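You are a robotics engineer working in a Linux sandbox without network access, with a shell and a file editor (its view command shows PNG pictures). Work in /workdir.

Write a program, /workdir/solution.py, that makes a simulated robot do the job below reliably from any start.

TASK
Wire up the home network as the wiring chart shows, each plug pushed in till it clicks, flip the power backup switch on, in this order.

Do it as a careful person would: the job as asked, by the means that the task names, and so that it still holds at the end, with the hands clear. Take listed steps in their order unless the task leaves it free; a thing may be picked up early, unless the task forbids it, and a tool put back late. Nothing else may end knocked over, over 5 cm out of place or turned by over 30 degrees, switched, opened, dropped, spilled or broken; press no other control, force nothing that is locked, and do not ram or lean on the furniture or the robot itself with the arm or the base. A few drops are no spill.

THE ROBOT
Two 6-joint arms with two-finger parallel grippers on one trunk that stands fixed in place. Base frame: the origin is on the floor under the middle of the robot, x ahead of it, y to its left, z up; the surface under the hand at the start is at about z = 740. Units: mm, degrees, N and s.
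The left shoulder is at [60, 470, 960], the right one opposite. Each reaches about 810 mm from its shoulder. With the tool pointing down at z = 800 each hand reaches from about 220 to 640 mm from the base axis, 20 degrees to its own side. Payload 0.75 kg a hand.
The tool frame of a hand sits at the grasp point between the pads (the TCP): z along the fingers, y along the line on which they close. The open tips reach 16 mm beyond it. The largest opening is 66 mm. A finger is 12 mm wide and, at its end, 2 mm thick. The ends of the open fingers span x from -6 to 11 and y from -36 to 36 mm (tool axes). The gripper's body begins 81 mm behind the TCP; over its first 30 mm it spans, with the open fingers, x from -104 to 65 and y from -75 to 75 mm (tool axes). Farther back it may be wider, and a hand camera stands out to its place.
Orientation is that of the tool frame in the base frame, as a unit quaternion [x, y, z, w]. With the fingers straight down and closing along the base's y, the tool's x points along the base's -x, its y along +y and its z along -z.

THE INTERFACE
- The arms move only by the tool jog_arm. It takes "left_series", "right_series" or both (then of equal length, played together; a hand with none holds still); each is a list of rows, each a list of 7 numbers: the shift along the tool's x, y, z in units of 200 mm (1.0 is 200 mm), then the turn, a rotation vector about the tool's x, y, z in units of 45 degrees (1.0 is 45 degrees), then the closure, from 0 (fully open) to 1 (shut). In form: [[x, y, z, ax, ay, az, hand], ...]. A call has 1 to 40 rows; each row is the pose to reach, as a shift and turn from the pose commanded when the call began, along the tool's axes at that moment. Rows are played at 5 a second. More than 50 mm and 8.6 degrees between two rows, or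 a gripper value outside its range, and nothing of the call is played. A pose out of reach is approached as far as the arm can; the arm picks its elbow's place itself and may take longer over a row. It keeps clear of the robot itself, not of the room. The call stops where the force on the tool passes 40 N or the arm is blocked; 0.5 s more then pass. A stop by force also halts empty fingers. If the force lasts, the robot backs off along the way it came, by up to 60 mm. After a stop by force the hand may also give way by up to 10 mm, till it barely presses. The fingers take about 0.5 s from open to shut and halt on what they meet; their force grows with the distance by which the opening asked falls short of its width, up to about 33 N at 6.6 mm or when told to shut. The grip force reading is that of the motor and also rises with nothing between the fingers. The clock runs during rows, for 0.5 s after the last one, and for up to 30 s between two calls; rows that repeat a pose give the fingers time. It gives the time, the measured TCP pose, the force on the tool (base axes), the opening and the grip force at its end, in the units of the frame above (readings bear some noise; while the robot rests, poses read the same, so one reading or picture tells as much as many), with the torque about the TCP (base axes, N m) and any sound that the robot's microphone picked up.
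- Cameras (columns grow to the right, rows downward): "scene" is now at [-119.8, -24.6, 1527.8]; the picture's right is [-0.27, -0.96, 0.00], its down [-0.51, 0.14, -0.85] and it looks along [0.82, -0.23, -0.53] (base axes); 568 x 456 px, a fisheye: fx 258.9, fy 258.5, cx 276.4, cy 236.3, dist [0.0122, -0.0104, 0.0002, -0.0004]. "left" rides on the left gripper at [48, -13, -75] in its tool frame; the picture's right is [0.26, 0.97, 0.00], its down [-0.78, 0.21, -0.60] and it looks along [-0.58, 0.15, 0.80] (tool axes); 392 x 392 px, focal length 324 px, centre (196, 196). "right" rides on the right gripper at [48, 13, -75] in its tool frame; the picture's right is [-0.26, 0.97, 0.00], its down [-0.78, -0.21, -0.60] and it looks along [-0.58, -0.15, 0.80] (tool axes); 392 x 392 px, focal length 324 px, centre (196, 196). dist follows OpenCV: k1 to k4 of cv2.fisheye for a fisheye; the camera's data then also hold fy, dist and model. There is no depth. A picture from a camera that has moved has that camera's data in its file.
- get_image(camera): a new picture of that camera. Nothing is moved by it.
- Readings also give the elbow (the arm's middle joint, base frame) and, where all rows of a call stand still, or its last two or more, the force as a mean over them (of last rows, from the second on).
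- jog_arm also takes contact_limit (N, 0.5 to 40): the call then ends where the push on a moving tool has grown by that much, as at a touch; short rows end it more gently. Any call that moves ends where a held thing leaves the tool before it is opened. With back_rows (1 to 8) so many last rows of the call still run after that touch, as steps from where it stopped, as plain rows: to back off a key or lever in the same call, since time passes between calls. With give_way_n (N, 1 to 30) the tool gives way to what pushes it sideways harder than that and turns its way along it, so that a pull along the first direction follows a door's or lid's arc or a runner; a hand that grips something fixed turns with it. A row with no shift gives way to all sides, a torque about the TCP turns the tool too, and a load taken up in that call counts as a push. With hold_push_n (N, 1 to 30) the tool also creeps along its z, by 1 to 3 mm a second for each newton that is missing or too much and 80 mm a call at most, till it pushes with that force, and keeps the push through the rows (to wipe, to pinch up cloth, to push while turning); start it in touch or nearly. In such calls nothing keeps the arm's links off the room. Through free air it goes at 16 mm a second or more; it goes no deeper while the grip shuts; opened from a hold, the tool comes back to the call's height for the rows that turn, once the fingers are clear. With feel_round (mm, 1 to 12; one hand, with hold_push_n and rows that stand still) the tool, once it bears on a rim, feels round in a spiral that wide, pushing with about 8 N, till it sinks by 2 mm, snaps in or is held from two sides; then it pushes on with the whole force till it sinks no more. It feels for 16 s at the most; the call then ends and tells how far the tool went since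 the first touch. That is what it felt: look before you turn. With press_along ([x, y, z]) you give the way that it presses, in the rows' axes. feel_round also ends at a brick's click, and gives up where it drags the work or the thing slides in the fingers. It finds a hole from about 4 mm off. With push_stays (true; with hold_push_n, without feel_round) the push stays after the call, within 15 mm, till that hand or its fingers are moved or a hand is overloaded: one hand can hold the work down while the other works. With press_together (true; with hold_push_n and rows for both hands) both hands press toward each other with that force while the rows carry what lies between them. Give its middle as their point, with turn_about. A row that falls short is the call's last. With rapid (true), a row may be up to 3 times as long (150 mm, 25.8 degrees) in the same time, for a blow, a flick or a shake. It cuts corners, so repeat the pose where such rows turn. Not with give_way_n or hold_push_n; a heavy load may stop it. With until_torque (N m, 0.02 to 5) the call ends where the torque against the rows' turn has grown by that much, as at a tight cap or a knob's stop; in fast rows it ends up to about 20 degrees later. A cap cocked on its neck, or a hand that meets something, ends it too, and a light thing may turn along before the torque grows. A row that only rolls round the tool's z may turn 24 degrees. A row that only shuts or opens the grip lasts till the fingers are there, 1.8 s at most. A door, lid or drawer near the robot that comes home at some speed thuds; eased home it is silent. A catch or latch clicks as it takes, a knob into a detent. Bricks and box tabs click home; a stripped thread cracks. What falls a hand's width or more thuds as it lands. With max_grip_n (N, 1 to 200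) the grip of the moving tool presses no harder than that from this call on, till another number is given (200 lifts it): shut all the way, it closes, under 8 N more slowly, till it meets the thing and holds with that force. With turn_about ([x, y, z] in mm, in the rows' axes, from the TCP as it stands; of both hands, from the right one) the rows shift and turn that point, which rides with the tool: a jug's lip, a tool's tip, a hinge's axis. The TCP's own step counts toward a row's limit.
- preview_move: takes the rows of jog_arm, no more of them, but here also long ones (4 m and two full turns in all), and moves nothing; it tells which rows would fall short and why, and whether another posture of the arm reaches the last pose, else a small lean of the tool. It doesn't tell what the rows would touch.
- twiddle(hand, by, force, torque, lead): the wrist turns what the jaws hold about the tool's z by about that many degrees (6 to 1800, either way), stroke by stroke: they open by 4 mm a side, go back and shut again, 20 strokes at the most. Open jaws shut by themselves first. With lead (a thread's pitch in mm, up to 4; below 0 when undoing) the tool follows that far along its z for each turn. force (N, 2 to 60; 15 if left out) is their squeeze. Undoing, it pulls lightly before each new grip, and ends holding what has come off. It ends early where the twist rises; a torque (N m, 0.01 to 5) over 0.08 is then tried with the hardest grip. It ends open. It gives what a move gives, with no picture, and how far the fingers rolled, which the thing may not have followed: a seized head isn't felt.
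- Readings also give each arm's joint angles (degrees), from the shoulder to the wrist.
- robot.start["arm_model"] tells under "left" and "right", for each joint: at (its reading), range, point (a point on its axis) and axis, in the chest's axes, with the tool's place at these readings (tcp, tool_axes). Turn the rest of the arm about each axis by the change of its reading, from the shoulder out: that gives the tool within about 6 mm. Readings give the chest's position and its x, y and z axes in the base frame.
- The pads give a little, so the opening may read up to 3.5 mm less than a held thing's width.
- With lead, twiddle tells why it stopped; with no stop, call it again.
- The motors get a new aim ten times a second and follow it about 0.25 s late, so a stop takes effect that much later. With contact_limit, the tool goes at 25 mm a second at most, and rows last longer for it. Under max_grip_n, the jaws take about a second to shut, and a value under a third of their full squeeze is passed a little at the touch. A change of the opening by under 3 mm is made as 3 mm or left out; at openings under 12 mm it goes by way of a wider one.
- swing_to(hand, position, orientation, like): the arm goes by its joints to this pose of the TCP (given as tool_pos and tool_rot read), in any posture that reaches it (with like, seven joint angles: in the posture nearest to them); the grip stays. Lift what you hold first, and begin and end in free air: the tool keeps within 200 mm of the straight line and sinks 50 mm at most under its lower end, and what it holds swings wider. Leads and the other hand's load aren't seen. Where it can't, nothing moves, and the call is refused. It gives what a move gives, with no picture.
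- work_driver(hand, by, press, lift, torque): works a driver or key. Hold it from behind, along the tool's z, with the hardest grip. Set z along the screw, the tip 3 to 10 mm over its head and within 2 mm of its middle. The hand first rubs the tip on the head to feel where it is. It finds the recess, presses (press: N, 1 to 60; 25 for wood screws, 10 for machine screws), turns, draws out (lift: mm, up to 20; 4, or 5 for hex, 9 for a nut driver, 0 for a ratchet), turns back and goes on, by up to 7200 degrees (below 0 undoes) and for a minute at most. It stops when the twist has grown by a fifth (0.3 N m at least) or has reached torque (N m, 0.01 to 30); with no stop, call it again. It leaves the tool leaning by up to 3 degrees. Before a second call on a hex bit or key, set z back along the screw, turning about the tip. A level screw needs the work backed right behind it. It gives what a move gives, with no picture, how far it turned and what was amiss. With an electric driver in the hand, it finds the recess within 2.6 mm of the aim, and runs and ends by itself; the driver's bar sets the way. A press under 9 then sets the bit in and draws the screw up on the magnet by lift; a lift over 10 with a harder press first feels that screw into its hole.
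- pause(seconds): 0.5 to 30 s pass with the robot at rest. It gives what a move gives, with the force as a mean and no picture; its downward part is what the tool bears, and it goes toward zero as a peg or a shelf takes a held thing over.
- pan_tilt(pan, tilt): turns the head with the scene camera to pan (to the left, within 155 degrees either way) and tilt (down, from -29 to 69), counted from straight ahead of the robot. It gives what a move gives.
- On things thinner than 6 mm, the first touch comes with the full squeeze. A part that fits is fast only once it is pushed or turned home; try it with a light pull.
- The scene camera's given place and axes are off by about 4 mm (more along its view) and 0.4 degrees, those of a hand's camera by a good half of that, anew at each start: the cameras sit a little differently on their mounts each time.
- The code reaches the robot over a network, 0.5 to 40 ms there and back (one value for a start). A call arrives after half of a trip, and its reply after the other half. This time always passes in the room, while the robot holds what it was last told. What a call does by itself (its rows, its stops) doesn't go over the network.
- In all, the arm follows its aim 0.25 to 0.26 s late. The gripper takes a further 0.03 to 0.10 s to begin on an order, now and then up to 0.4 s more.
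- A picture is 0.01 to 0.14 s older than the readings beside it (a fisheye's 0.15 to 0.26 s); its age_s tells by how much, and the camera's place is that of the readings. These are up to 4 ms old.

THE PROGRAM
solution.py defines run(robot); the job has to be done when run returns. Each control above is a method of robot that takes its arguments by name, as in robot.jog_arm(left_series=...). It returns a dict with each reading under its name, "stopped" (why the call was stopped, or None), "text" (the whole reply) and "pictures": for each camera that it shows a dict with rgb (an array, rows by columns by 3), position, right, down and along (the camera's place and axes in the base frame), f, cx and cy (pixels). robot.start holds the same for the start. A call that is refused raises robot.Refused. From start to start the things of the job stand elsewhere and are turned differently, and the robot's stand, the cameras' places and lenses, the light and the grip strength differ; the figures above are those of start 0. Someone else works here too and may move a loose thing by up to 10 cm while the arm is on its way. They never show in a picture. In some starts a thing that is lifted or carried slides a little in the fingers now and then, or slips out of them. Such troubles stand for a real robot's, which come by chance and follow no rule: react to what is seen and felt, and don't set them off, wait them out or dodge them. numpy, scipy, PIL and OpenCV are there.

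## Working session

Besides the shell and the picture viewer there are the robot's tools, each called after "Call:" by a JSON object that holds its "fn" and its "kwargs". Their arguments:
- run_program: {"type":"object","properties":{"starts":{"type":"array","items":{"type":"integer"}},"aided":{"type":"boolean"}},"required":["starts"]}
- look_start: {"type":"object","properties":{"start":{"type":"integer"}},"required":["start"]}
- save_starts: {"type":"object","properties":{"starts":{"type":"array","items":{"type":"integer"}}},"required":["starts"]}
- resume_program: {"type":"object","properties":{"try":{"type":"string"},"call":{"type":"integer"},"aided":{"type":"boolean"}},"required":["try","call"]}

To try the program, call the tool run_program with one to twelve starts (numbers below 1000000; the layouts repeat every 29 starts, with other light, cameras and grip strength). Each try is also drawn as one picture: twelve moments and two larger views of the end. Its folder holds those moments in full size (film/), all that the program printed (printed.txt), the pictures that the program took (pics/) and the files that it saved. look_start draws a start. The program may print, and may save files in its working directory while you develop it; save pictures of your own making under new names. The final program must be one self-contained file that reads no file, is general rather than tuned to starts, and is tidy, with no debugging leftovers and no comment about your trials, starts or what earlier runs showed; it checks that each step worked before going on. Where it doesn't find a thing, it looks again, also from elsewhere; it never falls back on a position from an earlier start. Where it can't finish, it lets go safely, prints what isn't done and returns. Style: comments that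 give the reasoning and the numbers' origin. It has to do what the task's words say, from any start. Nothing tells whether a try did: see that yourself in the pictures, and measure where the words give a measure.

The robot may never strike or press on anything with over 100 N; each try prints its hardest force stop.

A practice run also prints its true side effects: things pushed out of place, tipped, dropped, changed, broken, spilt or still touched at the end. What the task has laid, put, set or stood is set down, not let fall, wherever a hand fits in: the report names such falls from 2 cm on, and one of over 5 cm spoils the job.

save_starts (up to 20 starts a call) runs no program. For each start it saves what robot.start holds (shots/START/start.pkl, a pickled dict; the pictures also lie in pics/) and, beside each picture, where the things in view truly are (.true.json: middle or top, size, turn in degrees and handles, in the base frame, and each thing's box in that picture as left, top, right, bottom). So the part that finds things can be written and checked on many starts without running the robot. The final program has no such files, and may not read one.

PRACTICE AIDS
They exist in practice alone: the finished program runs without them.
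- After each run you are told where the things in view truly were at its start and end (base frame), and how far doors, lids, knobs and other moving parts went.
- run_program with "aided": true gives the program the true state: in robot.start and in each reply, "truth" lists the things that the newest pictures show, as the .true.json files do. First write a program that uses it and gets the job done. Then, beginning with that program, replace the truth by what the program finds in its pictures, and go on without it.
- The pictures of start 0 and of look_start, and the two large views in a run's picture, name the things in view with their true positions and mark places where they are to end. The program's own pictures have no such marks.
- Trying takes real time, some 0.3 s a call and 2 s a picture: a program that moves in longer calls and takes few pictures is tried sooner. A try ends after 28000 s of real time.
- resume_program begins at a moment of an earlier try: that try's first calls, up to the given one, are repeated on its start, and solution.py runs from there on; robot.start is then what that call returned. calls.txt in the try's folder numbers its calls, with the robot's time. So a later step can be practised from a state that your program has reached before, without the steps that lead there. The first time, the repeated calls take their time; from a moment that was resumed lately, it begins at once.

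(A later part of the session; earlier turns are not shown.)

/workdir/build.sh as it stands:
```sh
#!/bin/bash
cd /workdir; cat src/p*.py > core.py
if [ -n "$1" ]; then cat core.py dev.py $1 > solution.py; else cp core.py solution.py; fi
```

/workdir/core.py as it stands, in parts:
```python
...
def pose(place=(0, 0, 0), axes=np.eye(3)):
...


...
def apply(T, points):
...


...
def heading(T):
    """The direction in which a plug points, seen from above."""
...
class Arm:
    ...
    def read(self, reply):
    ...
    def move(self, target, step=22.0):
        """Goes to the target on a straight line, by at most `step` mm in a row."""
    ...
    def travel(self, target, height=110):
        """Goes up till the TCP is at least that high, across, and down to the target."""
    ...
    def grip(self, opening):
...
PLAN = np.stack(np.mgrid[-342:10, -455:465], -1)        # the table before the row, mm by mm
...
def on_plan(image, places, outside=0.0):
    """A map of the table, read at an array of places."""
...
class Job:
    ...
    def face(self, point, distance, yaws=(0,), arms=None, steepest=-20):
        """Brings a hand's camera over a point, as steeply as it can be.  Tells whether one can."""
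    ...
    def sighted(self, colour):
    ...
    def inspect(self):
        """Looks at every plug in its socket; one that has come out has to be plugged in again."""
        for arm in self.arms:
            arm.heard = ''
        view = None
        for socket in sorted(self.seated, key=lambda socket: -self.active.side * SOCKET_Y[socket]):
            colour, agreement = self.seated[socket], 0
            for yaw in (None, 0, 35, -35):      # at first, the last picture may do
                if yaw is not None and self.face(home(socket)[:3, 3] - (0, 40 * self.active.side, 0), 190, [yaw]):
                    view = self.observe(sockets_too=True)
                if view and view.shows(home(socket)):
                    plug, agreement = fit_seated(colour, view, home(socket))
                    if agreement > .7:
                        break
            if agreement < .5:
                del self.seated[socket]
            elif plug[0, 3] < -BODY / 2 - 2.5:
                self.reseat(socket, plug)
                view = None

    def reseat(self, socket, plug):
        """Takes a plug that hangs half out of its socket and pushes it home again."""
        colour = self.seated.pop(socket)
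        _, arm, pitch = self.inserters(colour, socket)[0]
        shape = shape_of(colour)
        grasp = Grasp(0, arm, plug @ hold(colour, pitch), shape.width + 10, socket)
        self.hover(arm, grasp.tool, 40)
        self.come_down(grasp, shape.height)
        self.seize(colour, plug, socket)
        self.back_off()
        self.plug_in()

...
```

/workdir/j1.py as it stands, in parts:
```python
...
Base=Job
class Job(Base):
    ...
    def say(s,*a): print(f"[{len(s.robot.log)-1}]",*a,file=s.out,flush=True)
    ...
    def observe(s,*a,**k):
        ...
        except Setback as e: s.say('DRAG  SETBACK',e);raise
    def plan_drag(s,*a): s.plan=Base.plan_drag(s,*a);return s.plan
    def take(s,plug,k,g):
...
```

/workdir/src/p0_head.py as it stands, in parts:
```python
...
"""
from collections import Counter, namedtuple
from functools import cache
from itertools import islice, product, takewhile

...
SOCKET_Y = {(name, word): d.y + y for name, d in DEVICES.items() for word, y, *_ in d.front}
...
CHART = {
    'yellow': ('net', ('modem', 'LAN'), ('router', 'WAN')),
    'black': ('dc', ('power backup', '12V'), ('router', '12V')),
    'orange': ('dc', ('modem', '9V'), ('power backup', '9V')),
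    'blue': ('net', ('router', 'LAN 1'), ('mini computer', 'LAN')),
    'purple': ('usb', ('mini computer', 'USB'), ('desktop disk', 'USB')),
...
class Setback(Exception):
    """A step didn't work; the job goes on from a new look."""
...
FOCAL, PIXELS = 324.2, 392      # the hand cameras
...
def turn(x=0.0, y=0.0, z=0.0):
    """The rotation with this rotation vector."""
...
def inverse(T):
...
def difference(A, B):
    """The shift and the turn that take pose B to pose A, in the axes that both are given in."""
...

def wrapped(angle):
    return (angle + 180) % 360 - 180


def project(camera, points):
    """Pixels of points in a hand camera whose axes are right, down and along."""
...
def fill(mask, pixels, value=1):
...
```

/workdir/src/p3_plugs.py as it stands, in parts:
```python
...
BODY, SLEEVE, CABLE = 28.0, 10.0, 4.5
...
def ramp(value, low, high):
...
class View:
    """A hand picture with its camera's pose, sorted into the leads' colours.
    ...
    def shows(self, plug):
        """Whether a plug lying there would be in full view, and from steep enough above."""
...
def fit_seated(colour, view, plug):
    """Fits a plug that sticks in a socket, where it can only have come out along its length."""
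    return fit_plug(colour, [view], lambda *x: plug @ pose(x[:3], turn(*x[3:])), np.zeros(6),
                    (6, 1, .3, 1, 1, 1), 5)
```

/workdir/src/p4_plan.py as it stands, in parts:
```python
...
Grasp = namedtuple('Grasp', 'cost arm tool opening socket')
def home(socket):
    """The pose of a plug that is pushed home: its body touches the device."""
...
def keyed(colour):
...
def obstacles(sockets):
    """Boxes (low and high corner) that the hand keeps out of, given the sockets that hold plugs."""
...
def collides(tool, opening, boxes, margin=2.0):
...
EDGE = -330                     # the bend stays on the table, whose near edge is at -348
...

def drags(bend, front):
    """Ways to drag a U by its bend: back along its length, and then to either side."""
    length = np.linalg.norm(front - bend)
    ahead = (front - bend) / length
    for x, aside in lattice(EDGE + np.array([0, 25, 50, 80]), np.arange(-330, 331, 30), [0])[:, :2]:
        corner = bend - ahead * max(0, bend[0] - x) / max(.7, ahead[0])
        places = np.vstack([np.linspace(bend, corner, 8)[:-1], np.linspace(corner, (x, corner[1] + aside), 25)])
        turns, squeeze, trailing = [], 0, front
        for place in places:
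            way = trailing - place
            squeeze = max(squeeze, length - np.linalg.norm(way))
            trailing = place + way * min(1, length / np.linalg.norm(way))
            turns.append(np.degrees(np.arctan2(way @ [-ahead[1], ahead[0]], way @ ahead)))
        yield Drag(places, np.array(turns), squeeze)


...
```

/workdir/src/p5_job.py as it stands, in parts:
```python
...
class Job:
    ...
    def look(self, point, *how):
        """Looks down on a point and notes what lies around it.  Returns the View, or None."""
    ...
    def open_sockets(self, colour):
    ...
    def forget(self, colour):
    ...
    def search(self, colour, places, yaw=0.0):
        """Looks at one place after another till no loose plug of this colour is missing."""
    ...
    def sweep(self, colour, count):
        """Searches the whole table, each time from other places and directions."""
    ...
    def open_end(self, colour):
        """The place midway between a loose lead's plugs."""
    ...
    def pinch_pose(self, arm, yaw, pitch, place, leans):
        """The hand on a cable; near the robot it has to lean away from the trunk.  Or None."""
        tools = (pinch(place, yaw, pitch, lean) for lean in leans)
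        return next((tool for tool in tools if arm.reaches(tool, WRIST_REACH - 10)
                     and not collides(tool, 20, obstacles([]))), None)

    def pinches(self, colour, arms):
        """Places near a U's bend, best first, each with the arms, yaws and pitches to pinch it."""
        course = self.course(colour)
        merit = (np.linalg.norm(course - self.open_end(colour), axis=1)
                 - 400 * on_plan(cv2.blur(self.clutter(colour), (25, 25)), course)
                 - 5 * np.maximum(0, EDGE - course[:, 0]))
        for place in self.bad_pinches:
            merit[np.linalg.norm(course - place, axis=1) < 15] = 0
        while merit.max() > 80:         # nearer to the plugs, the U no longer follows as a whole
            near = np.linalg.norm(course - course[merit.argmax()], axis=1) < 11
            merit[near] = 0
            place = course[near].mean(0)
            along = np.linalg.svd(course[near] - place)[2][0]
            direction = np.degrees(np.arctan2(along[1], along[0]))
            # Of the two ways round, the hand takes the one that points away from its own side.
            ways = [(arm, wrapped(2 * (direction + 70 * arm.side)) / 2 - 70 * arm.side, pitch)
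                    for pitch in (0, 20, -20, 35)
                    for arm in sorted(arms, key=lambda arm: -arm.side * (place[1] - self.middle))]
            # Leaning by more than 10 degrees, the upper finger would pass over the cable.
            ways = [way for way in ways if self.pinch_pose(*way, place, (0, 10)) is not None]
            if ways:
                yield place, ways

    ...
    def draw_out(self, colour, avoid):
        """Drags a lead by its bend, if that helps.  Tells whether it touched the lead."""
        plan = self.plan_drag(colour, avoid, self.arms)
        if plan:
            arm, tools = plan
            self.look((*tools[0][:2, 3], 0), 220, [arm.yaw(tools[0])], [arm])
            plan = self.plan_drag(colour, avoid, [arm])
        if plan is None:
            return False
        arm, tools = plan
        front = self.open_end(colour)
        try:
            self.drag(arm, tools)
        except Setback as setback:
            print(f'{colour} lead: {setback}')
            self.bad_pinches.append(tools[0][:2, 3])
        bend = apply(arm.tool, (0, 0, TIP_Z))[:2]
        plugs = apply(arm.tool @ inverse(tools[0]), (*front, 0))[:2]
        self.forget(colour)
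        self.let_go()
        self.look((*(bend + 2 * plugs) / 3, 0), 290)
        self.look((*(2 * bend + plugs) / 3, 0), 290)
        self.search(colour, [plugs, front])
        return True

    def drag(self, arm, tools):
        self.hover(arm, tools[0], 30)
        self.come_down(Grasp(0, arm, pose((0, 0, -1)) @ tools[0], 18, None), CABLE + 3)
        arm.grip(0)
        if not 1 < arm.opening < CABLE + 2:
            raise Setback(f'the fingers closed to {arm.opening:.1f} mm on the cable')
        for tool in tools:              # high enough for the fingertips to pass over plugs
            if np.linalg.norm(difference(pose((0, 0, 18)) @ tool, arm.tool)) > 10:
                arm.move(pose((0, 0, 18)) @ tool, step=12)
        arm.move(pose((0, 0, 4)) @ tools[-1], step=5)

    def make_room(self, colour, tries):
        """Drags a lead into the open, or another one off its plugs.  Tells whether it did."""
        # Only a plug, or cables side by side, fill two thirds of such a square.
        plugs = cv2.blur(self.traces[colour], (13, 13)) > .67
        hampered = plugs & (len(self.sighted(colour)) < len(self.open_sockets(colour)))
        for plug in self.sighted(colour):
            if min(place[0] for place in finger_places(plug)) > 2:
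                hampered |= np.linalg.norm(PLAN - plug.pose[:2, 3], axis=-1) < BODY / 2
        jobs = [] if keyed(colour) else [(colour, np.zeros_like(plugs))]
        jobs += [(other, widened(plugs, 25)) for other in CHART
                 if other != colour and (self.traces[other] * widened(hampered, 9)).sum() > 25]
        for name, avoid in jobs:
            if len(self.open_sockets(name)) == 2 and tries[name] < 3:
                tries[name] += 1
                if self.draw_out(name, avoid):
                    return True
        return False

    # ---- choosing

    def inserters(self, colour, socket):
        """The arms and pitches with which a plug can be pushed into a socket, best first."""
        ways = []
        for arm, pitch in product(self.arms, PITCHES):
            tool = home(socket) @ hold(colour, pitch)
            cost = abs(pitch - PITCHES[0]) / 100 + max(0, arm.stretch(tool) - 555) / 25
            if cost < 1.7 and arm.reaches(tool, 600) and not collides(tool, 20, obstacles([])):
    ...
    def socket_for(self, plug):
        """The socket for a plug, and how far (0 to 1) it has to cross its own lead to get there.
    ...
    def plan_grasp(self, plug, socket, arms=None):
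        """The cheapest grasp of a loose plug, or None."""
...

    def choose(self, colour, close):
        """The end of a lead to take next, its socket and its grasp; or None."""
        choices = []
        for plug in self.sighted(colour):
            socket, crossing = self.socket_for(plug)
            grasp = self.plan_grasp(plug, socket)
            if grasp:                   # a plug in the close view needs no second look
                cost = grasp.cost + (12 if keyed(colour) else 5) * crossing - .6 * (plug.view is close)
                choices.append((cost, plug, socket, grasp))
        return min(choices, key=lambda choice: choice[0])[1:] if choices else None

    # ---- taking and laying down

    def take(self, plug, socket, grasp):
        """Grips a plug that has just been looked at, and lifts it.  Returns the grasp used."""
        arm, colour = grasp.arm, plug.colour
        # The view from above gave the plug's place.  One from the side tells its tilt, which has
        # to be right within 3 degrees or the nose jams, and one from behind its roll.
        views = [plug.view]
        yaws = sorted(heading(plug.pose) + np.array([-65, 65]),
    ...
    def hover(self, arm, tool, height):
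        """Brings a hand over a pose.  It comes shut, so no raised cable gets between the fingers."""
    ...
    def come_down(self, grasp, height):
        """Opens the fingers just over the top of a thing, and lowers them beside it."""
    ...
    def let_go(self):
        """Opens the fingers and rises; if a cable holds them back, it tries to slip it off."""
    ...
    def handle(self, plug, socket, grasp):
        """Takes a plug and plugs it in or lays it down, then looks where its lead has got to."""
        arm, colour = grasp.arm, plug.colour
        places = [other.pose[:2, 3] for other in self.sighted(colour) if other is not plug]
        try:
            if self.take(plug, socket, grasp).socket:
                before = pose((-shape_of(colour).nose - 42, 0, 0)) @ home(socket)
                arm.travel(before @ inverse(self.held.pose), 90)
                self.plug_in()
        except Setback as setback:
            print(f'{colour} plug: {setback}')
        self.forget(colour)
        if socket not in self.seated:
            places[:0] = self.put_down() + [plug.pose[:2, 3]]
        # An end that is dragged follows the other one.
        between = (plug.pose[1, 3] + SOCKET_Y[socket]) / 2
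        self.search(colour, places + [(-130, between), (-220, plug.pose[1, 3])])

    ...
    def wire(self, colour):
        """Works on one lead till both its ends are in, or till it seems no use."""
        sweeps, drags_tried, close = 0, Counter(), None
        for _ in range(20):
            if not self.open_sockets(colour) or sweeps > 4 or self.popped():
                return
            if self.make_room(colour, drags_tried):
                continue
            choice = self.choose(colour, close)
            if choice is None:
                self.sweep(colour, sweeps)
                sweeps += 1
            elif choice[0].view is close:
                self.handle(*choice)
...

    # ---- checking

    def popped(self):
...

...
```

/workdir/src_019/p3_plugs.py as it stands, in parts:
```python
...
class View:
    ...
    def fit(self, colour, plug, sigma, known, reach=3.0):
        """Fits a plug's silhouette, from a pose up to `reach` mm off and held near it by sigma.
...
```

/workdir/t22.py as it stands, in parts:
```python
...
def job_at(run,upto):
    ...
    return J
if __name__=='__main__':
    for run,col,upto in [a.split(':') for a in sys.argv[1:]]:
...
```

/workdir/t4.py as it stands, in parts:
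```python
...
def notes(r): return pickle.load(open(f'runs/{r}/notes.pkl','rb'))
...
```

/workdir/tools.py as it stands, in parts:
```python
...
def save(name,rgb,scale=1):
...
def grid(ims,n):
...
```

View /workdir/v/a.png

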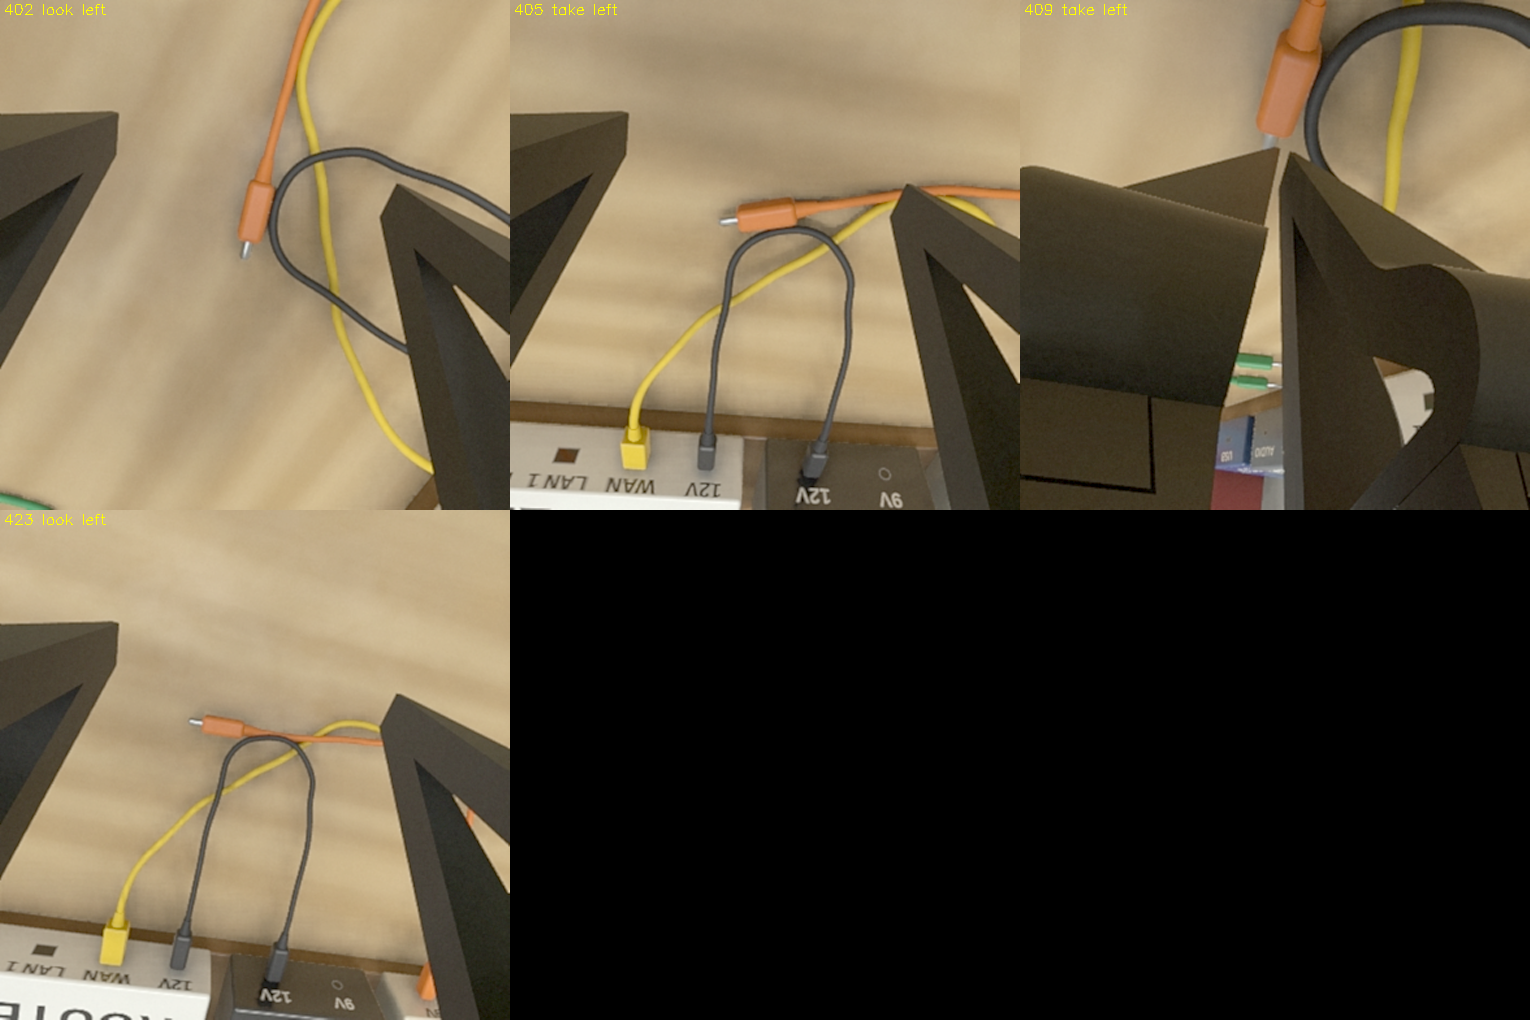

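```bash
cd /workdir; cp -r src src_026; cat > t27.py <<'E'
from t22 import *
import re,glob
def follow(trace, plug, length=170):
    place, yaw = C.apply(plug, (-C.BODY/2 - C.SLEEVE, 0, 0))[:2], C.heading(plug) + 180
    bends = np.arange(-30, 31, 5); path=[]
    for _ in range(length//5):
        ways = np.c_[np.cos(np.radians(yaw + bends)), np.sin(np.radians(yaw + bends))]
        probes = place + ways[:, None] * np.arange(3, 19, 2)[:, None]
        scores = C.on_plan(trace, probes.reshape(-1, 2)).reshape(len(bends), -1).mean(1) - np.abs(bends)/150
        k=scores.argmax()
        place = place + 5*ways[k]; yaw += .7*bends[k]
        path.append((*place,yaw))
    return np.array(path)
if __name__=='__main__':
  ims=[]
  for a in sys.argv[1:]:
    run,col,upto=a.split(':');J=job_at(run,int(upto))
    im=np.full(C.PLAN.shape[:2]+(3,),200,np.uint8)
    for c,rgb in dict(yellow=(230,200,0),black=(0,0,0),orange=(255,100,0),blue=(0,80,255),purple=(140,0,200),green=(0,160,0)).items(): im[J.traces[c]>.5]=rgb
    im=cv2.resize(im,None,fx=2,fy=2,interpolation=cv2.INTER_NEAREST)
    for p in J.sighted(col):
        path=follow(J.traces[col],p.pose)
        for x,y,_ in path: cv2.circle(im,(int(2*(y+455)+1),int(2*(x+342)+1)),1,(255,255,255),-1)
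    y=int(2*(np.mean([p.pose[1,3] for p in J.sighted(col)] or [150])+455+60));y=np.clip(y,380,im.shape[1]-380)
    im=im[100:,y-380:y+380][::-1,::-1].copy();cv2.putText(im,a,(3,570),0,.7,(255,0,0),2);ims.append(cv2.resize(im,None,fx=.68,fy=.68,interpolation=cv2.INTER_AREA))
  save('a',grid(ims,3))
E
python tr.py 025_start2 025_start3 -a | grep -i "orange\|CHECK\|start"; python tr.py 026_start11 026_start10 -a | grep -i "orange\|start"
```

```text
025_start2 [1525] H 14 m 2 b 0
   [273] CHECK pop ye0.0/0.00 ye0.0/0.00 ye0.0/0.00 bl6.8/0.88 ye0.8/0.97 2
   [342] CHECK pop ye0.8/0.64 ye-0.3/0.93 bl0.0/0.00 bl0.0/0.00 bl0.0/0.00 ye0.3/0.95 2
   [1022] DRAG orange from call 993 left [(-195, 28, -105), (-324, 62, -103), (-322, -18, -74)] -> [(-173, -28, 9), (-193, 58, 18)]
   [1026] orange [-193 58] yaw 18 x0.0 left p22 256 room [14 14] cov 0 end 1 [18 1 0] H
   [1086] orange [-170 81] yaw -76 x0.0 left p22 185 room [14 14] cov 0 end 2 [-76 1 2] H
   [1512] CHECK gr0.7/0.90 pu2.6/0.93 gr1.8/0.93 pu2.3/0.91 bl1.7/0.94 bl1.4/0.96 ye0.4/0.95 bl4.0/0.95 bl3.8/0.91 or2.3/0.80 or0.5/0.95 ye0.6/0.99 12
025_start3 [1072] H 14 m 1 b 1
   [316] DRAG orange from call 291 right [(-190, -79, 120), (-254, -117, 120), (-254, -117, 120)] -> [(-99, -67, 34), (-160, 1, 42)]
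   [321] orange [-160 1] yaw 42 x0.0 left p22 256 room [14 14] cov 0 end 1 [42 1 -1] H
   [376] orange [-141 66] yaw -59 x0.0 left p22 None room [3 0] cov 3 end 2 [-59 0 0] lay [-190 48] -77
   [415] CHECK pop ye0.0/0.99 or0.3/0.97 bl2.6/0.85 bl0.0/0.00 bl0.0/0.00 bl0.0/0.00 bl0.0/0.00 ye0.1/0.96 4
   [473] orange [-193 116] yaw -91 x0.0 left p22 185 room [1 14] cov 0 end 2 [-91 2 2] H
   [811] CHECK pop pu2.1/0.91 pu1.6/0.91 bl2.0/0.91 bl0.0/0.00 bl0.0/0.00 bl0.0/0.00 ye-0.3/0.94 bl1.9/0.88 bl2.8/0.87 or3.3/0.88 or0.2/0.97 ye-0.2/0.98 9
   [1053] CHECK gr0.4/0.89 pu2.3/0.94 gr2.5/0.94 pu1.9/0.90 bl2.2/0.95 bl1.4/0.93 ye-0.0/0.95 bl1.8/0.86 bl2.4/0.87 or3.4/0.87 or0.2/0.97 ye-0.2/0.98 12
026_start11 [990] H 13 m 1 b 0
   [292] orange [-194 50] yaw 59 x0.5 left p22 256 room [14 14] cov 0 end 1 [59 1 1] H
   [347] orange [-132 73] yaw -65 x0.0 left p22 None room [0 2] cov 3 end 2 [-65 5 2] lay [-200 56] -88
   [438] SWEEP orange 0 n=7
   [449] orange [-188 85] yaw -89 x0.0 left p22 185 room [14 14] cov 0 end 2 [-88 1 3] H
026_start10 [995] H 12 m 2 b 0
   [352] DRAG orange from call 324 left [(-254, 73, -99), (-323, 86, -97), (-326, -25, -57)] -> [(-210, 87, 35), (-179, 3, 22)]
   [355] orange [-210 87] yaw 35 x0.0 left p22 256 room [14 14] cov 0 end 1 [36 1 1] H
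   [413] orange [-170 76] yaw -75 x0.0 left p22 None room [2 14] cov 0 end 2 [-74 3 4] lay [-220 72] -91
   [443] orange [-193 97] yaw -93 x0.0 left p22 185 room [14 14] cov 0 end 2 [-92 1 6] H
```

```bash
cd /workdir; python t27.py 026_start9:orange:402 026_start11:orange:347 025_start3:orange:376 026_start14:orange:393 026_start14:orange:340 026_start8:orange:402 026_start10:orange:413 026_start9:black:447 026_start14:black:285
```

```text
(no output)
```

View /workdir/v/a.png

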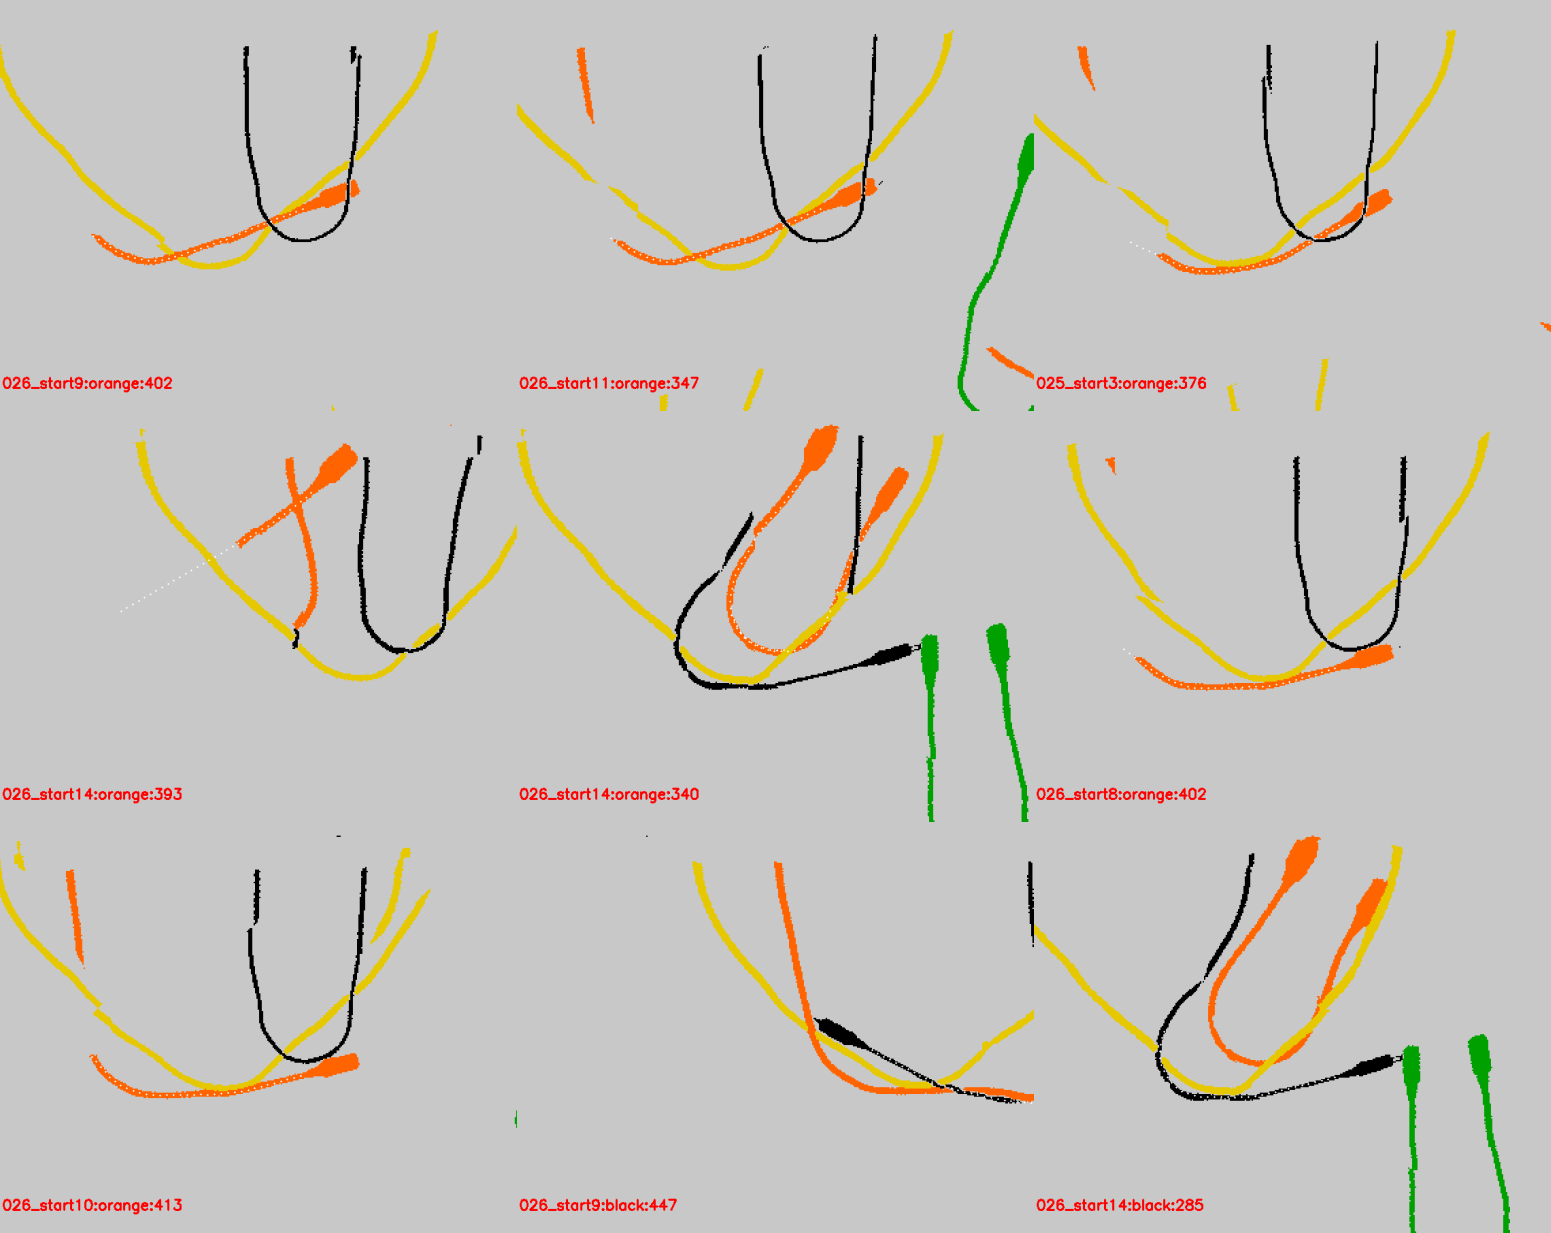

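```bash
cd /workdir; python - <<'E'
import re
def sub(f,a,b):
    s=open(f).read();assert s.count(a)==1,(f,a,s.count(a));open(f,'w').write(s.replace(a,b))
P3,P4,P5='src/p3_plugs.py','src/p4_plan.py','src/p5_job.py'
sub('src/p0_head.py','from collections import Counter, namedtuple\n','from collections import Counter, namedtuple\nfrom copy import copy\n')
sub('src/p0_head.py','''def wrapped(angle):''','''def toward(yaw):
    return np.stack([np.cos(np.radians(yaw)), np.sin(np.radians(yaw))], -1)


def wrapped(angle):''')
sub(P3,'''    """Fits a plug that sticks in a socket, where it can only have come out along its length."""
''','''    """Fits a plug that sticks in a socket, where it can only have come out along its length."""
    # A glossy device mirrors the plug and makes it look longer, so its front end is left out.
    front, view = np.zeros((PIXELS, PIXELS), np.uint8), copy(view)
    fill(front, project(view.camera, apply(plug, [(7, -25, 0), (7, 25, 0), (50, 25, 0), (50, -25, 0)])))
    view.known = view.known & (front == 0)
''')
sub(P4,'''def drags(bend, front):''','''def cable_behind(trace, plug):
    """Places 5 mm apart along the first 150 mm of a plug's cable, and its direction at each.

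    Where another lead hides the cable, it is taken to run straight on.
    """
    places, yaws = [apply(plug, (-BODY / 2 - SLEEVE, 0, 0))[:2]], [heading(plug) + 180]
    bends = np.arange(-30, 31, 5)
    for _ in range(30):
        ways = toward(yaws[-1] + bends)
        probes = places[-1] + ways[:, None] * np.arange(3, 19, 2)[:, None]
        seen = on_plan(trace, probes.reshape(-1, 2)).reshape(len(bends), -1).mean(1)
        best = np.argmax(seen - np.abs(bends) / 150)
        places.append(places[-1] + 5 * ways[best])
        yaws.append(yaws[-1] + .7 * bends[best])
    count = 1 + np.flatnonzero(np.r_[True, on_plan(trace, places)[1:] > .5])[-1]
    return np.array(places[:count]), np.array(yaws[:count])


def drags(bend, front):''')
sub(P5,'''                     and not collides(tool, 20, obstacles([]))), None)
''','''                     and not collides(tool, 20, obstacles(self.seated))), None)

    def ways_to_pinch(self, place, direction, arms):
        """The arms, yaws and pitches with which a cable can be pinched, best first."""
        # Of the two ways round, the hand takes the one that points away from its own side.
        ways = [(arm, wrapped(2 * (direction + 70 * arm.side)) / 2 - 70 * arm.side, pitch)
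                for pitch in (0, 20, -20, 35)
                for arm in sorted(arms, key=lambda arm: -arm.side * (place[1] - self.middle))]
        # Leaning by more than 10 degrees, the upper finger would pass over the cable.
        return [way for way in ways if self.pinch_pose(*way, place, (0, 10)) is not None]
''')
s=open(P5).read()
a=s.index("            direction = np.degrees(np.arctan2(along[1], along[0]))");b=s.index("            if ways:\n                yield place, ways")
s=s[:a]+"            ways = self.ways_to_pinch(place, np.degrees(np.arctan2(along[1], along[0])), arms)\n"+s[b:]
a=s.index("        front = self.open_end(colour)\n        try:");b=s.index("    def make_room")
s=s[:a]+'''        front = self.open_end(colour)
        end = self.drag(colour, arm, tools, 18)     # the fingertips pass over loose plugs
        plugs = apply(end @ inverse(tools[0]), (*front, 0))[:2]
        self.look((*(end[:2, 3] + 2 * plugs) / 3, 0), 290)
        self.look((*(2 * end[:2, 3] + plugs) / 3, 0), 290)
        self.search(colour, [plugs, front])
        return True

    def drag(self, colour, arm, tools, height):
        """Pinches a cable at the first pose and takes it through the others, lifted by `height`.

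        Returns the pose at which it was let go.
        """
        try:
            self.hover(arm, tools[0], height + 12)
            self.come_down(Grasp(0, arm, pose((0, 0, -1)) @ tools[0], 18, None), CABLE + 3)
            arm.grip(0)
            if not 1 < arm.opening < CABLE + 2:
                raise Setback(f'the fingers closed to {arm.opening:.1f} mm on the cable')
            for tool in tools:
                if np.linalg.norm(difference(pose((0, 0, height)) @ tool, arm.tool)) > 10:
                    arm.move(pose((0, 0, height)) @ tool, step=12)
            arm.move(pose((0, 0, 5)) @ tools[-1], step=5)
        except Setback as setback:
            print(f'{colour} lead: {setback}')
            self.bad_pinches.append(tools[0][:2, 3])
        end = arm.tool
        self.forget(colour)
        self.let_go()
        return end

'''+s[b:]
a=s.index("    # ---- choosing")
s=s[:a]+'''    # ---- getting past finished leads

    def loops_beside(self, socket):
        """The finished leads, but for those that hang round this socket."""
        return [colour for colour in CHART if not self.open_sockets(colour) and np.prod(
            [SOCKET_Y[end] - SOCKET_Y[socket] for end in CHART[colour][1:]]) > 0]

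    def caught(self, plug, socket):
        """How far (mm) behind a plug its cable last passes under such a lead, or 0.

        A plug that is carried off from there hooks that lead and pulls it out of its socket.
        """
        own = self.traces[plug.colour]
        places = cable_behind(own, plug.pose)[0]
        places = np.linspace(places, np.vstack([places[1:], places[-1:]]), 5, False, axis=1).reshape(-1, 2)
        loops = sum((self.traces[colour] for colour in self.loops_beside(socket)), 0 * own)
        under = np.flatnonzero((on_plan(loops, places) > .5) & (on_plan(own, places) < .5))
        return under[-1] if len(under) > 1 else 0

    def plan_tug(self, plug, socket, arms):
        """The arm and its poses for pulling a plug back to where its cable lies clear, or None."""
        places, yaws = cable_behind(self.traces[plug.colour], plug.pose)
        others = np.uint8(sum(self.traces.values()) > .5)
        cv2.polylines(others, [np.int32(places - PLAN[0, 0])[:, ::-1].copy()], False, 0, 10)
        behind = 5 * np.arange(len(places))
        costs = (40 * on_plan(cv2.blur(np.float32(others), (31, 31)), places, 1) + behind / 80
                 + 3 * ramp(places[:, 0], -90, -40) + 9 * (on_plan(self.traces[plug.colour], places) < .5)
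                 + 9 * (behind < self.caught(plug, socket) + 25))
        for place in self.bad_pinches:
            costs[np.linalg.norm(places - place, axis=1) < 15] = 9
        for k in takewhile(lambda k: costs[k] < 6, np.argsort(costs)):
            end = places[k] + toward(yaws[k]) * (behind[k] + BODY + SLEEVE)
            if not EDGE < end[0] < -60:
                continue
            for way in self.ways_to_pinch(places[k], yaws[k], arms):
                tools = [self.pinch_pose(*way, place, (0, 10)) for place in (places[k], end)]
                if tools[1] is not None:
                    return way[0], tools
        return None

    def tug(self, plug, socket):
        """Pulls a plug out of a tight place by its cable.  Tells whether it touched the lead."""
        self.look(apply(plug.pose, (-80, 0, 0)), 220)
        plan = self.plan_tug(plug, socket, self.arms)
        if plan is None:
            return False
        arm, tools = plan
        self.drag(plug.colour, arm, tools, 35)      # the fingertips pass over hanging cables
        self.look((*tools[0][:2, 3], 0), 290)
        self.search(plug.colour, [plug.pose[:2, 3], tools[1][:2, 3]])
        return True

    def tow(self, other):
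        """Takes the held end the long way round, so that the other one trails behind the finished
        leads on its way.  On the short way it would slide under them."""
        arm, socket = self.active, self.held.socket
        start, goal = (arm.tool @ self.held.pose)[1, 3], SOCKET_Y[socket]
        side = np.sign(goal - other[1])
        if abs(goal - other[1]) < 180 or not any(
                (SOCKET_Y[end] - other[1]) * (SOCKET_Y[end] - goal) < 0
                for colour in self.loops_beside(socket) for end in CHART[colour][1:]):
            return
        # The cable trails about 80 mm farther out than the plug, and the other end 300 mm behind.
        for y in (start + 50 * side, goal + 110 * side):
            tools = (pose((x, y, 75), turn(z=35 * side)) @ inverse(self.held.pose) for x in (-200, -170, -140))
            tool = next(filter(arm.reaches, tools), None)
            if tool is not None:
                arm.travel(tool, 70)

'''+s[a:]
open(P5,'w').write(s)
sub(P5,'''                cost = grasp.cost + (12 if keyed(colour) else 5) * crossing - .6 * (plug.view is close)
''','''                cost = (grasp.cost + (12 if keyed(colour) else 5) * crossing
                        + 3 * bool(self.caught(plug, socket)) - .6 * (plug.view is close))
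''')
sub(P5,'''            if self.take(plug, socket, grasp).socket:
''','''            if self.take(plug, socket, grasp).socket:
                if len(self.open_sockets(colour)) == 2:
                    self.tow((places + [plug.pose[:2, 3]])[0])
''')
s=open(P5).read()
a=s.index("        sweeps, drags_tried, close = 0");b=s.index("    # ---- checking")
s=s[:a]+'''        sweeps, tugs, drags_tried, close = 0, 0, Counter(), None
        for _ in range(24):
            if not self.open_sockets(colour) or sweeps > 4 or self.popped():
                return
            if self.make_room(colour, drags_tried):
                continue
            plug, socket, grasp = self.choose(colour, close)
            if plug and tugs < 3 and (grasp is None or (plug.view is close and self.caught(plug, socket))):
                tugs += 1
                if self.tug(plug, socket):
                    continue
            if grasp is None:
                self.forget(colour)
                self.sweep(colour, sweeps)
                sweeps += 1
            elif plug.view is close:
                self.handle(plug, socket, grasp)
            else:                       # things move, so a plug is taken only after a close look
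                close = self.look(plug.pose[:3, 3], 190, [heading(plug.pose)], [grasp.arm])
                self.loose = [other for other in self.loose if other is not plug]

'''+s[b:]
a=s.index("    def choose(self, colour, close):");b=s.index("    # ---- taking and laying down")
s=s[:a]+'''    def choose(self, colour, close):
        """The end of a lead to take next, its socket and its grasp; None for what there isn't."""
        choices = [(100, None, None, None)]
        for plug in self.sighted(colour):
            socket, crossing = self.socket_for(plug)
            grasp = self.plan_grasp(plug, socket)
            cost = ((grasp.cost if grasp else 50) + (12 if keyed(colour) else 5) * crossing
                    + 3 * bool(self.caught(plug, socket))
                    - .6 * (plug.view is close))        # that one needs no second look
            choices.append((cost, plug, socket, grasp))
        return min(choices, key=lambda choice: choice[0])[1:]

'''+s[b:]
open(P5,'w').write(s)
E
./build.sh j1.py; cat > t28.py <<'E'
from t22 import *
for a in sys.argv[1:]:
    run,col,upto=a.split(':');J=job_at(run,int(upto))
    for p in J.sighted(col):
        k=J.socket_for(p)[0];t=time.time();pl=J.plan_tug(p,k,J.arms)
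        print(a,p.pose[:2,3].round(),'caught',J.caught(p,k),pl and (pl[0].hand,[(T[:2,3].round().tolist(),round(pl[0].yaw(T))) for T in pl[1]]),round(time.time()-t,1))
E
python t28.py 026_start9:orange:402 026_start11:orange:347 025_start3:orange:376 026_start14:orange:393 026_start14:orange:340 026_start8:orange:402 026_start8:orange:426 026_start10:orange:413 026_start9:black:447 026_start14:black:285
cat > t29.py <<'E'
from t4 import *
import glob
for d in sorted(glob.glob('runs/'+sys.argv[1]+'*'))[:int(sys.argv[2])]:
    N=[n for n in notes(d[5:]) if n['tag']=='inspect'];out={}
    for n in N:
        if len(n['seated'])<11: continue
        v=C.View(n['rgb'],n['camera'],n['free'],True)
        for k,c in n['seated'].items():
            if v.shows(C.home(k)):
                p,a=C.fit_seated(c,v,C.home(k));out.setdefault((C.SOCKET_Y[k],c[:3]),[]).append(f'{p[0,3]+14:.1f}/{a*100:.0f}')
    print(d[5:],*[f'{c}:'+','.join(v) for (y,c),v in sorted(out.items())])
E
python t29.py 026 8
```

```text
026_start9:orange:402 [-133.   74.] caught 33 ('left', [([-182.0, 217.0], -99), ([-154.0, 388.0], -99)]) 0.0
026_start11:orange:347 [-132.   73.] caught 33 ('left', [([-183.0, 215.0], -100), ([-151.0, 385.0], -100)]) 0.0
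025_start3:orange:376 [-141.   66.] caught 27 ('left', [([-186.0, 152.0], -77), ([-213.0, 266.0], -77)]) 0.1
026_start14:orange:393 [-30. 164.] caught 0 ('left', [([-84.0, 232.0], -60), ([-138.0, 325.0], -60)]) 0.1
026_start14:orange:340 [-50.  39.] caught 28 ('left', [([-140.0, 84.0], -23), ([-253.0, 132.0], -23)]) 0.0
026_start14:orange:340 [-17.  90.] caught 0 ('left', [([-128.0, 156.0], -1), ([-281.0, 159.0], -1)]) 0.1
026_start8:orange:402 [-171.   85.] caught 0 ('left', [([-194.0, 203.0], -91), ([-192.0, 346.0], -91)]) 0.1
026_start8:orange:426 [-166.   63.] caught 0 ('left', [([-170.0, 105.0], -84), ([-176.0, 167.0], -84)]) 0.1
026_start10:orange:413 [-170.   76.] caught 0 ('left', [([-192.0, 205.0], -92), ([-185.0, 358.0], -92)]) 0.1
026_start9:black:447 [-145.  229.] caught 0 ('left', [([-193.0, 118.0], -104), ([-224.0, -6.0], -104)]) 0.1
026_start14:black:285 [-170.   38.] caught 0 ('left', [([-181.0, 78.0], -76), ([-196.0, 140.0], -76)]) 0.1
026_start0 gre:0.0/92 pur:0.0/98 gre:1.3/95 pur:0.4/95 blu:0.9/95 blu:1.3/98 yel:0.4/97 bla:1.7/91,1.8/93 bla:0.7/87,1.0/90 ora:-0.3/94,0.8/99 ora:1.1/98,1.0/99 yel:0.7/97
026_start10 gre:-0.2/89 pur:-0.3/98 gre:1.6/94 pur:1.1/96 blu:1.6/94 blu:0.6/95,1.0/97 yel:-0.2/96,0.1/95 bla:0.2/84,1.5/92 bla:0.2/85,1.5/89 ora:0.6/94,0.7/99 ora:0.6/98,0.6/98 yel:0.3/98
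026_start11 gre:1.0/94 pur:0.0/98 gre:1.2/94 pur:0.7/92 blu:1.2/90 blu:1.1/96,1.1/97,1.0/97 yel:0.8/94,1.0/94 bla:0.5/82,0.4/86 bla:-0.4/82,-0.4/87 ora:0.5/98,1.0/97 ora:0.2/98,0.3/98 yel:0.6/97
026_start12 gre:0.5/97 pur:0.6/96 gre:2.8/96 pur:0.9/97 blu:1.1/96 blu:0.4/98 yel:0.7/93 bla:0.7/88,2.7/94 bla:-0.5/87,-0.2/90 ora:0.3/98,0.8/97 ora:0.6/99,0.3/99 yel:0.1/98
026_start13 gre:-0.0/93 pur:0.0/98 gre:0.7/97 pur:0.5/96 blu:1.1/95 blu:1.3/96 yel:-1.4/96 bla:0.1/82,1.9/94 bla:-0.1/83,0.7/89 ora:0.2/95,0.6/99 ora:0.4/97,0.4/98 yel:0.3/99
026_start14 gre:-0.1/92 pur:-0.2/96 gre:0.0/97 pur:0.2/97 blu:0.3/96 blu:0.4/97,0.9/98 yel:-3.7/96,0.1/99 bla:0.2/84,0.5/83,0.5/83,0.4/82 bla:1.4/90 ora:0.7/91,0.8/90,0.6/89 yel:-0.0/95
026_start8 gre:-0.1/89 pur:0.5/95 gre:1.5/98 pur:0.4/94 blu:1.0/93 blu:0.9/97,0.7/96 yel:-0.1/95,-0.0/94 bla:0.2/82,2.1/93 bla:0.2/85,1.0/88 ora:-0.0/94,0.6/99 ora:0.6/98,0.6/98 yel:0.4/98
026_start9 gre:-1.0/90 pur:-0.2/96 gre:0.6/98 pur:1.6/92 blu:1.0/95 blu:0.6/97,1.2/96 yel:-0.1/98,0.2/95 bla:0.4/81,2.7/94 bla:0.5/84,0.8/86 ora:-0.3/95,0.5/99 ora:0.7/98,0.6/99 yel:0.4/98
```

```bash
cd /workdir; cat > ed.py <<'E'
def sub(f,a,b):
    s=open(f).read();assert s.count(a)==1,(f,a,s.count(a));open(f,'w').write(s.replace(a,b))
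def between(f,a,b,new):
    s=open(f).read();i=s.index(a);j=s.index(b,i);open(f,'w').write(s[:i]+new+s[j:])
P0,P1,P2,P3,P4,P5=['src/'+n+'.py' for n in 'p0_head p1_row p2_arm p3_plugs p4_plan p5_job'.split()]
E
python - <<'E'
from ed import *
sub(P5,'''            end = places[k] + toward(yaws[k]) * (behind[k] + BODY + SLEEVE)
            if not EDGE < end[0] < -60:
                continue
''','''            end = places[k] + toward(yaws[k]) * min(behind[k] + BODY + SLEEVE, 120)
            # The shortest cables are 310 mm long; a fifth of what is left has to stay slack.
            if not EDGE < end[0] < -60 or any(
                    np.hypot(*end - (-BODY - SLEEVE, SOCKET_Y[fixed])) > .8 * (310 - behind[k])
                    for fixed, colour in self.seated.items() if colour == plug.colour):
                continue
''')
between(P5,"            colour, agreement = self.seated[socket], 0","    def reseat",'''            colour, fits = self.seated[socket], [(home(socket), 0)]
            for yaw in (None, 0, 35, -35):      # at first, the last picture may do
                if yaw is not None and self.face(home(socket)[:3, 3] - (0, 40 * self.active.side, 0), 190, [yaw]):
                    view = self.observe(sockets_too=True)
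                if view and view.shows(home(socket)):
                    fits.append(fit_seated(colour, view, home(socket)))
                    if fits[-1][1] > .7 and fits[-1][0][0, 3] > -BODY / 2 - 2:
                        break
            else:
                plug, agreement = max(fits, key=lambda fit: fit[1])
                if agreement < .5:
                    del self.seated[socket]
                elif plug[0, 3] < -BODY / 2 - 2:
                    self.reseat(socket, plug)
                    view = None

''')
sub('j1.py',"    def plan_drag(s,*a)","""    def tug(s,p,k):
        n=len(s.robot.log);s.plan=None;r=Base.tug(s,p,k)
        s.say(f'DRAG TUG {p.colour} from call {n}',p.pose[:2,3].round(),s.plan and [T[:2,3].round().astype(int).tolist() for T in s.plan[1]],'->',[(*p.pose[:2,3].round().astype(int).tolist(),round(heading(p.pose))) for p in s.sighted(p.colour)]);return r
    def plan_tug(s,*a): s.plan=Base.plan_tug(s,*a);return s.plan
    def tow(s,o):
        n=len(s.robot.log);Base.tow(s,o)
        if len(s.robot.log)>n: s.say('  lay TOW',np.round(o))
    def plan_drag(s,*a)""")
E
./build.sh j1.py; python t28.py 026_start9:orange:402 026_start11:orange:347 025_start3:orange:376 026_start14:orange:393
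```

```text
026_start9:orange:402 [-133.   74.] caught 33 ('left', [([-164.0, 150.0], -68), ([-203.0, 245.0], -68)]) 0.0
026_start11:orange:347 [-132.   73.] caught 33 ('left', [([-166.0, 147.0], -72), ([-197.0, 246.0], -72)]) 0.0
025_start3:orange:376 [-141.   66.] caught 27 ('left', [([-186.0, 152.0], -77), ([-213.0, 266.0], -77)]) 0.0
026_start14:orange:393 [-30. 164.] caught 0 ('left', [([-84.0, 232.0], -60), ([-138.0, 325.0], -60)]) 0.0
```

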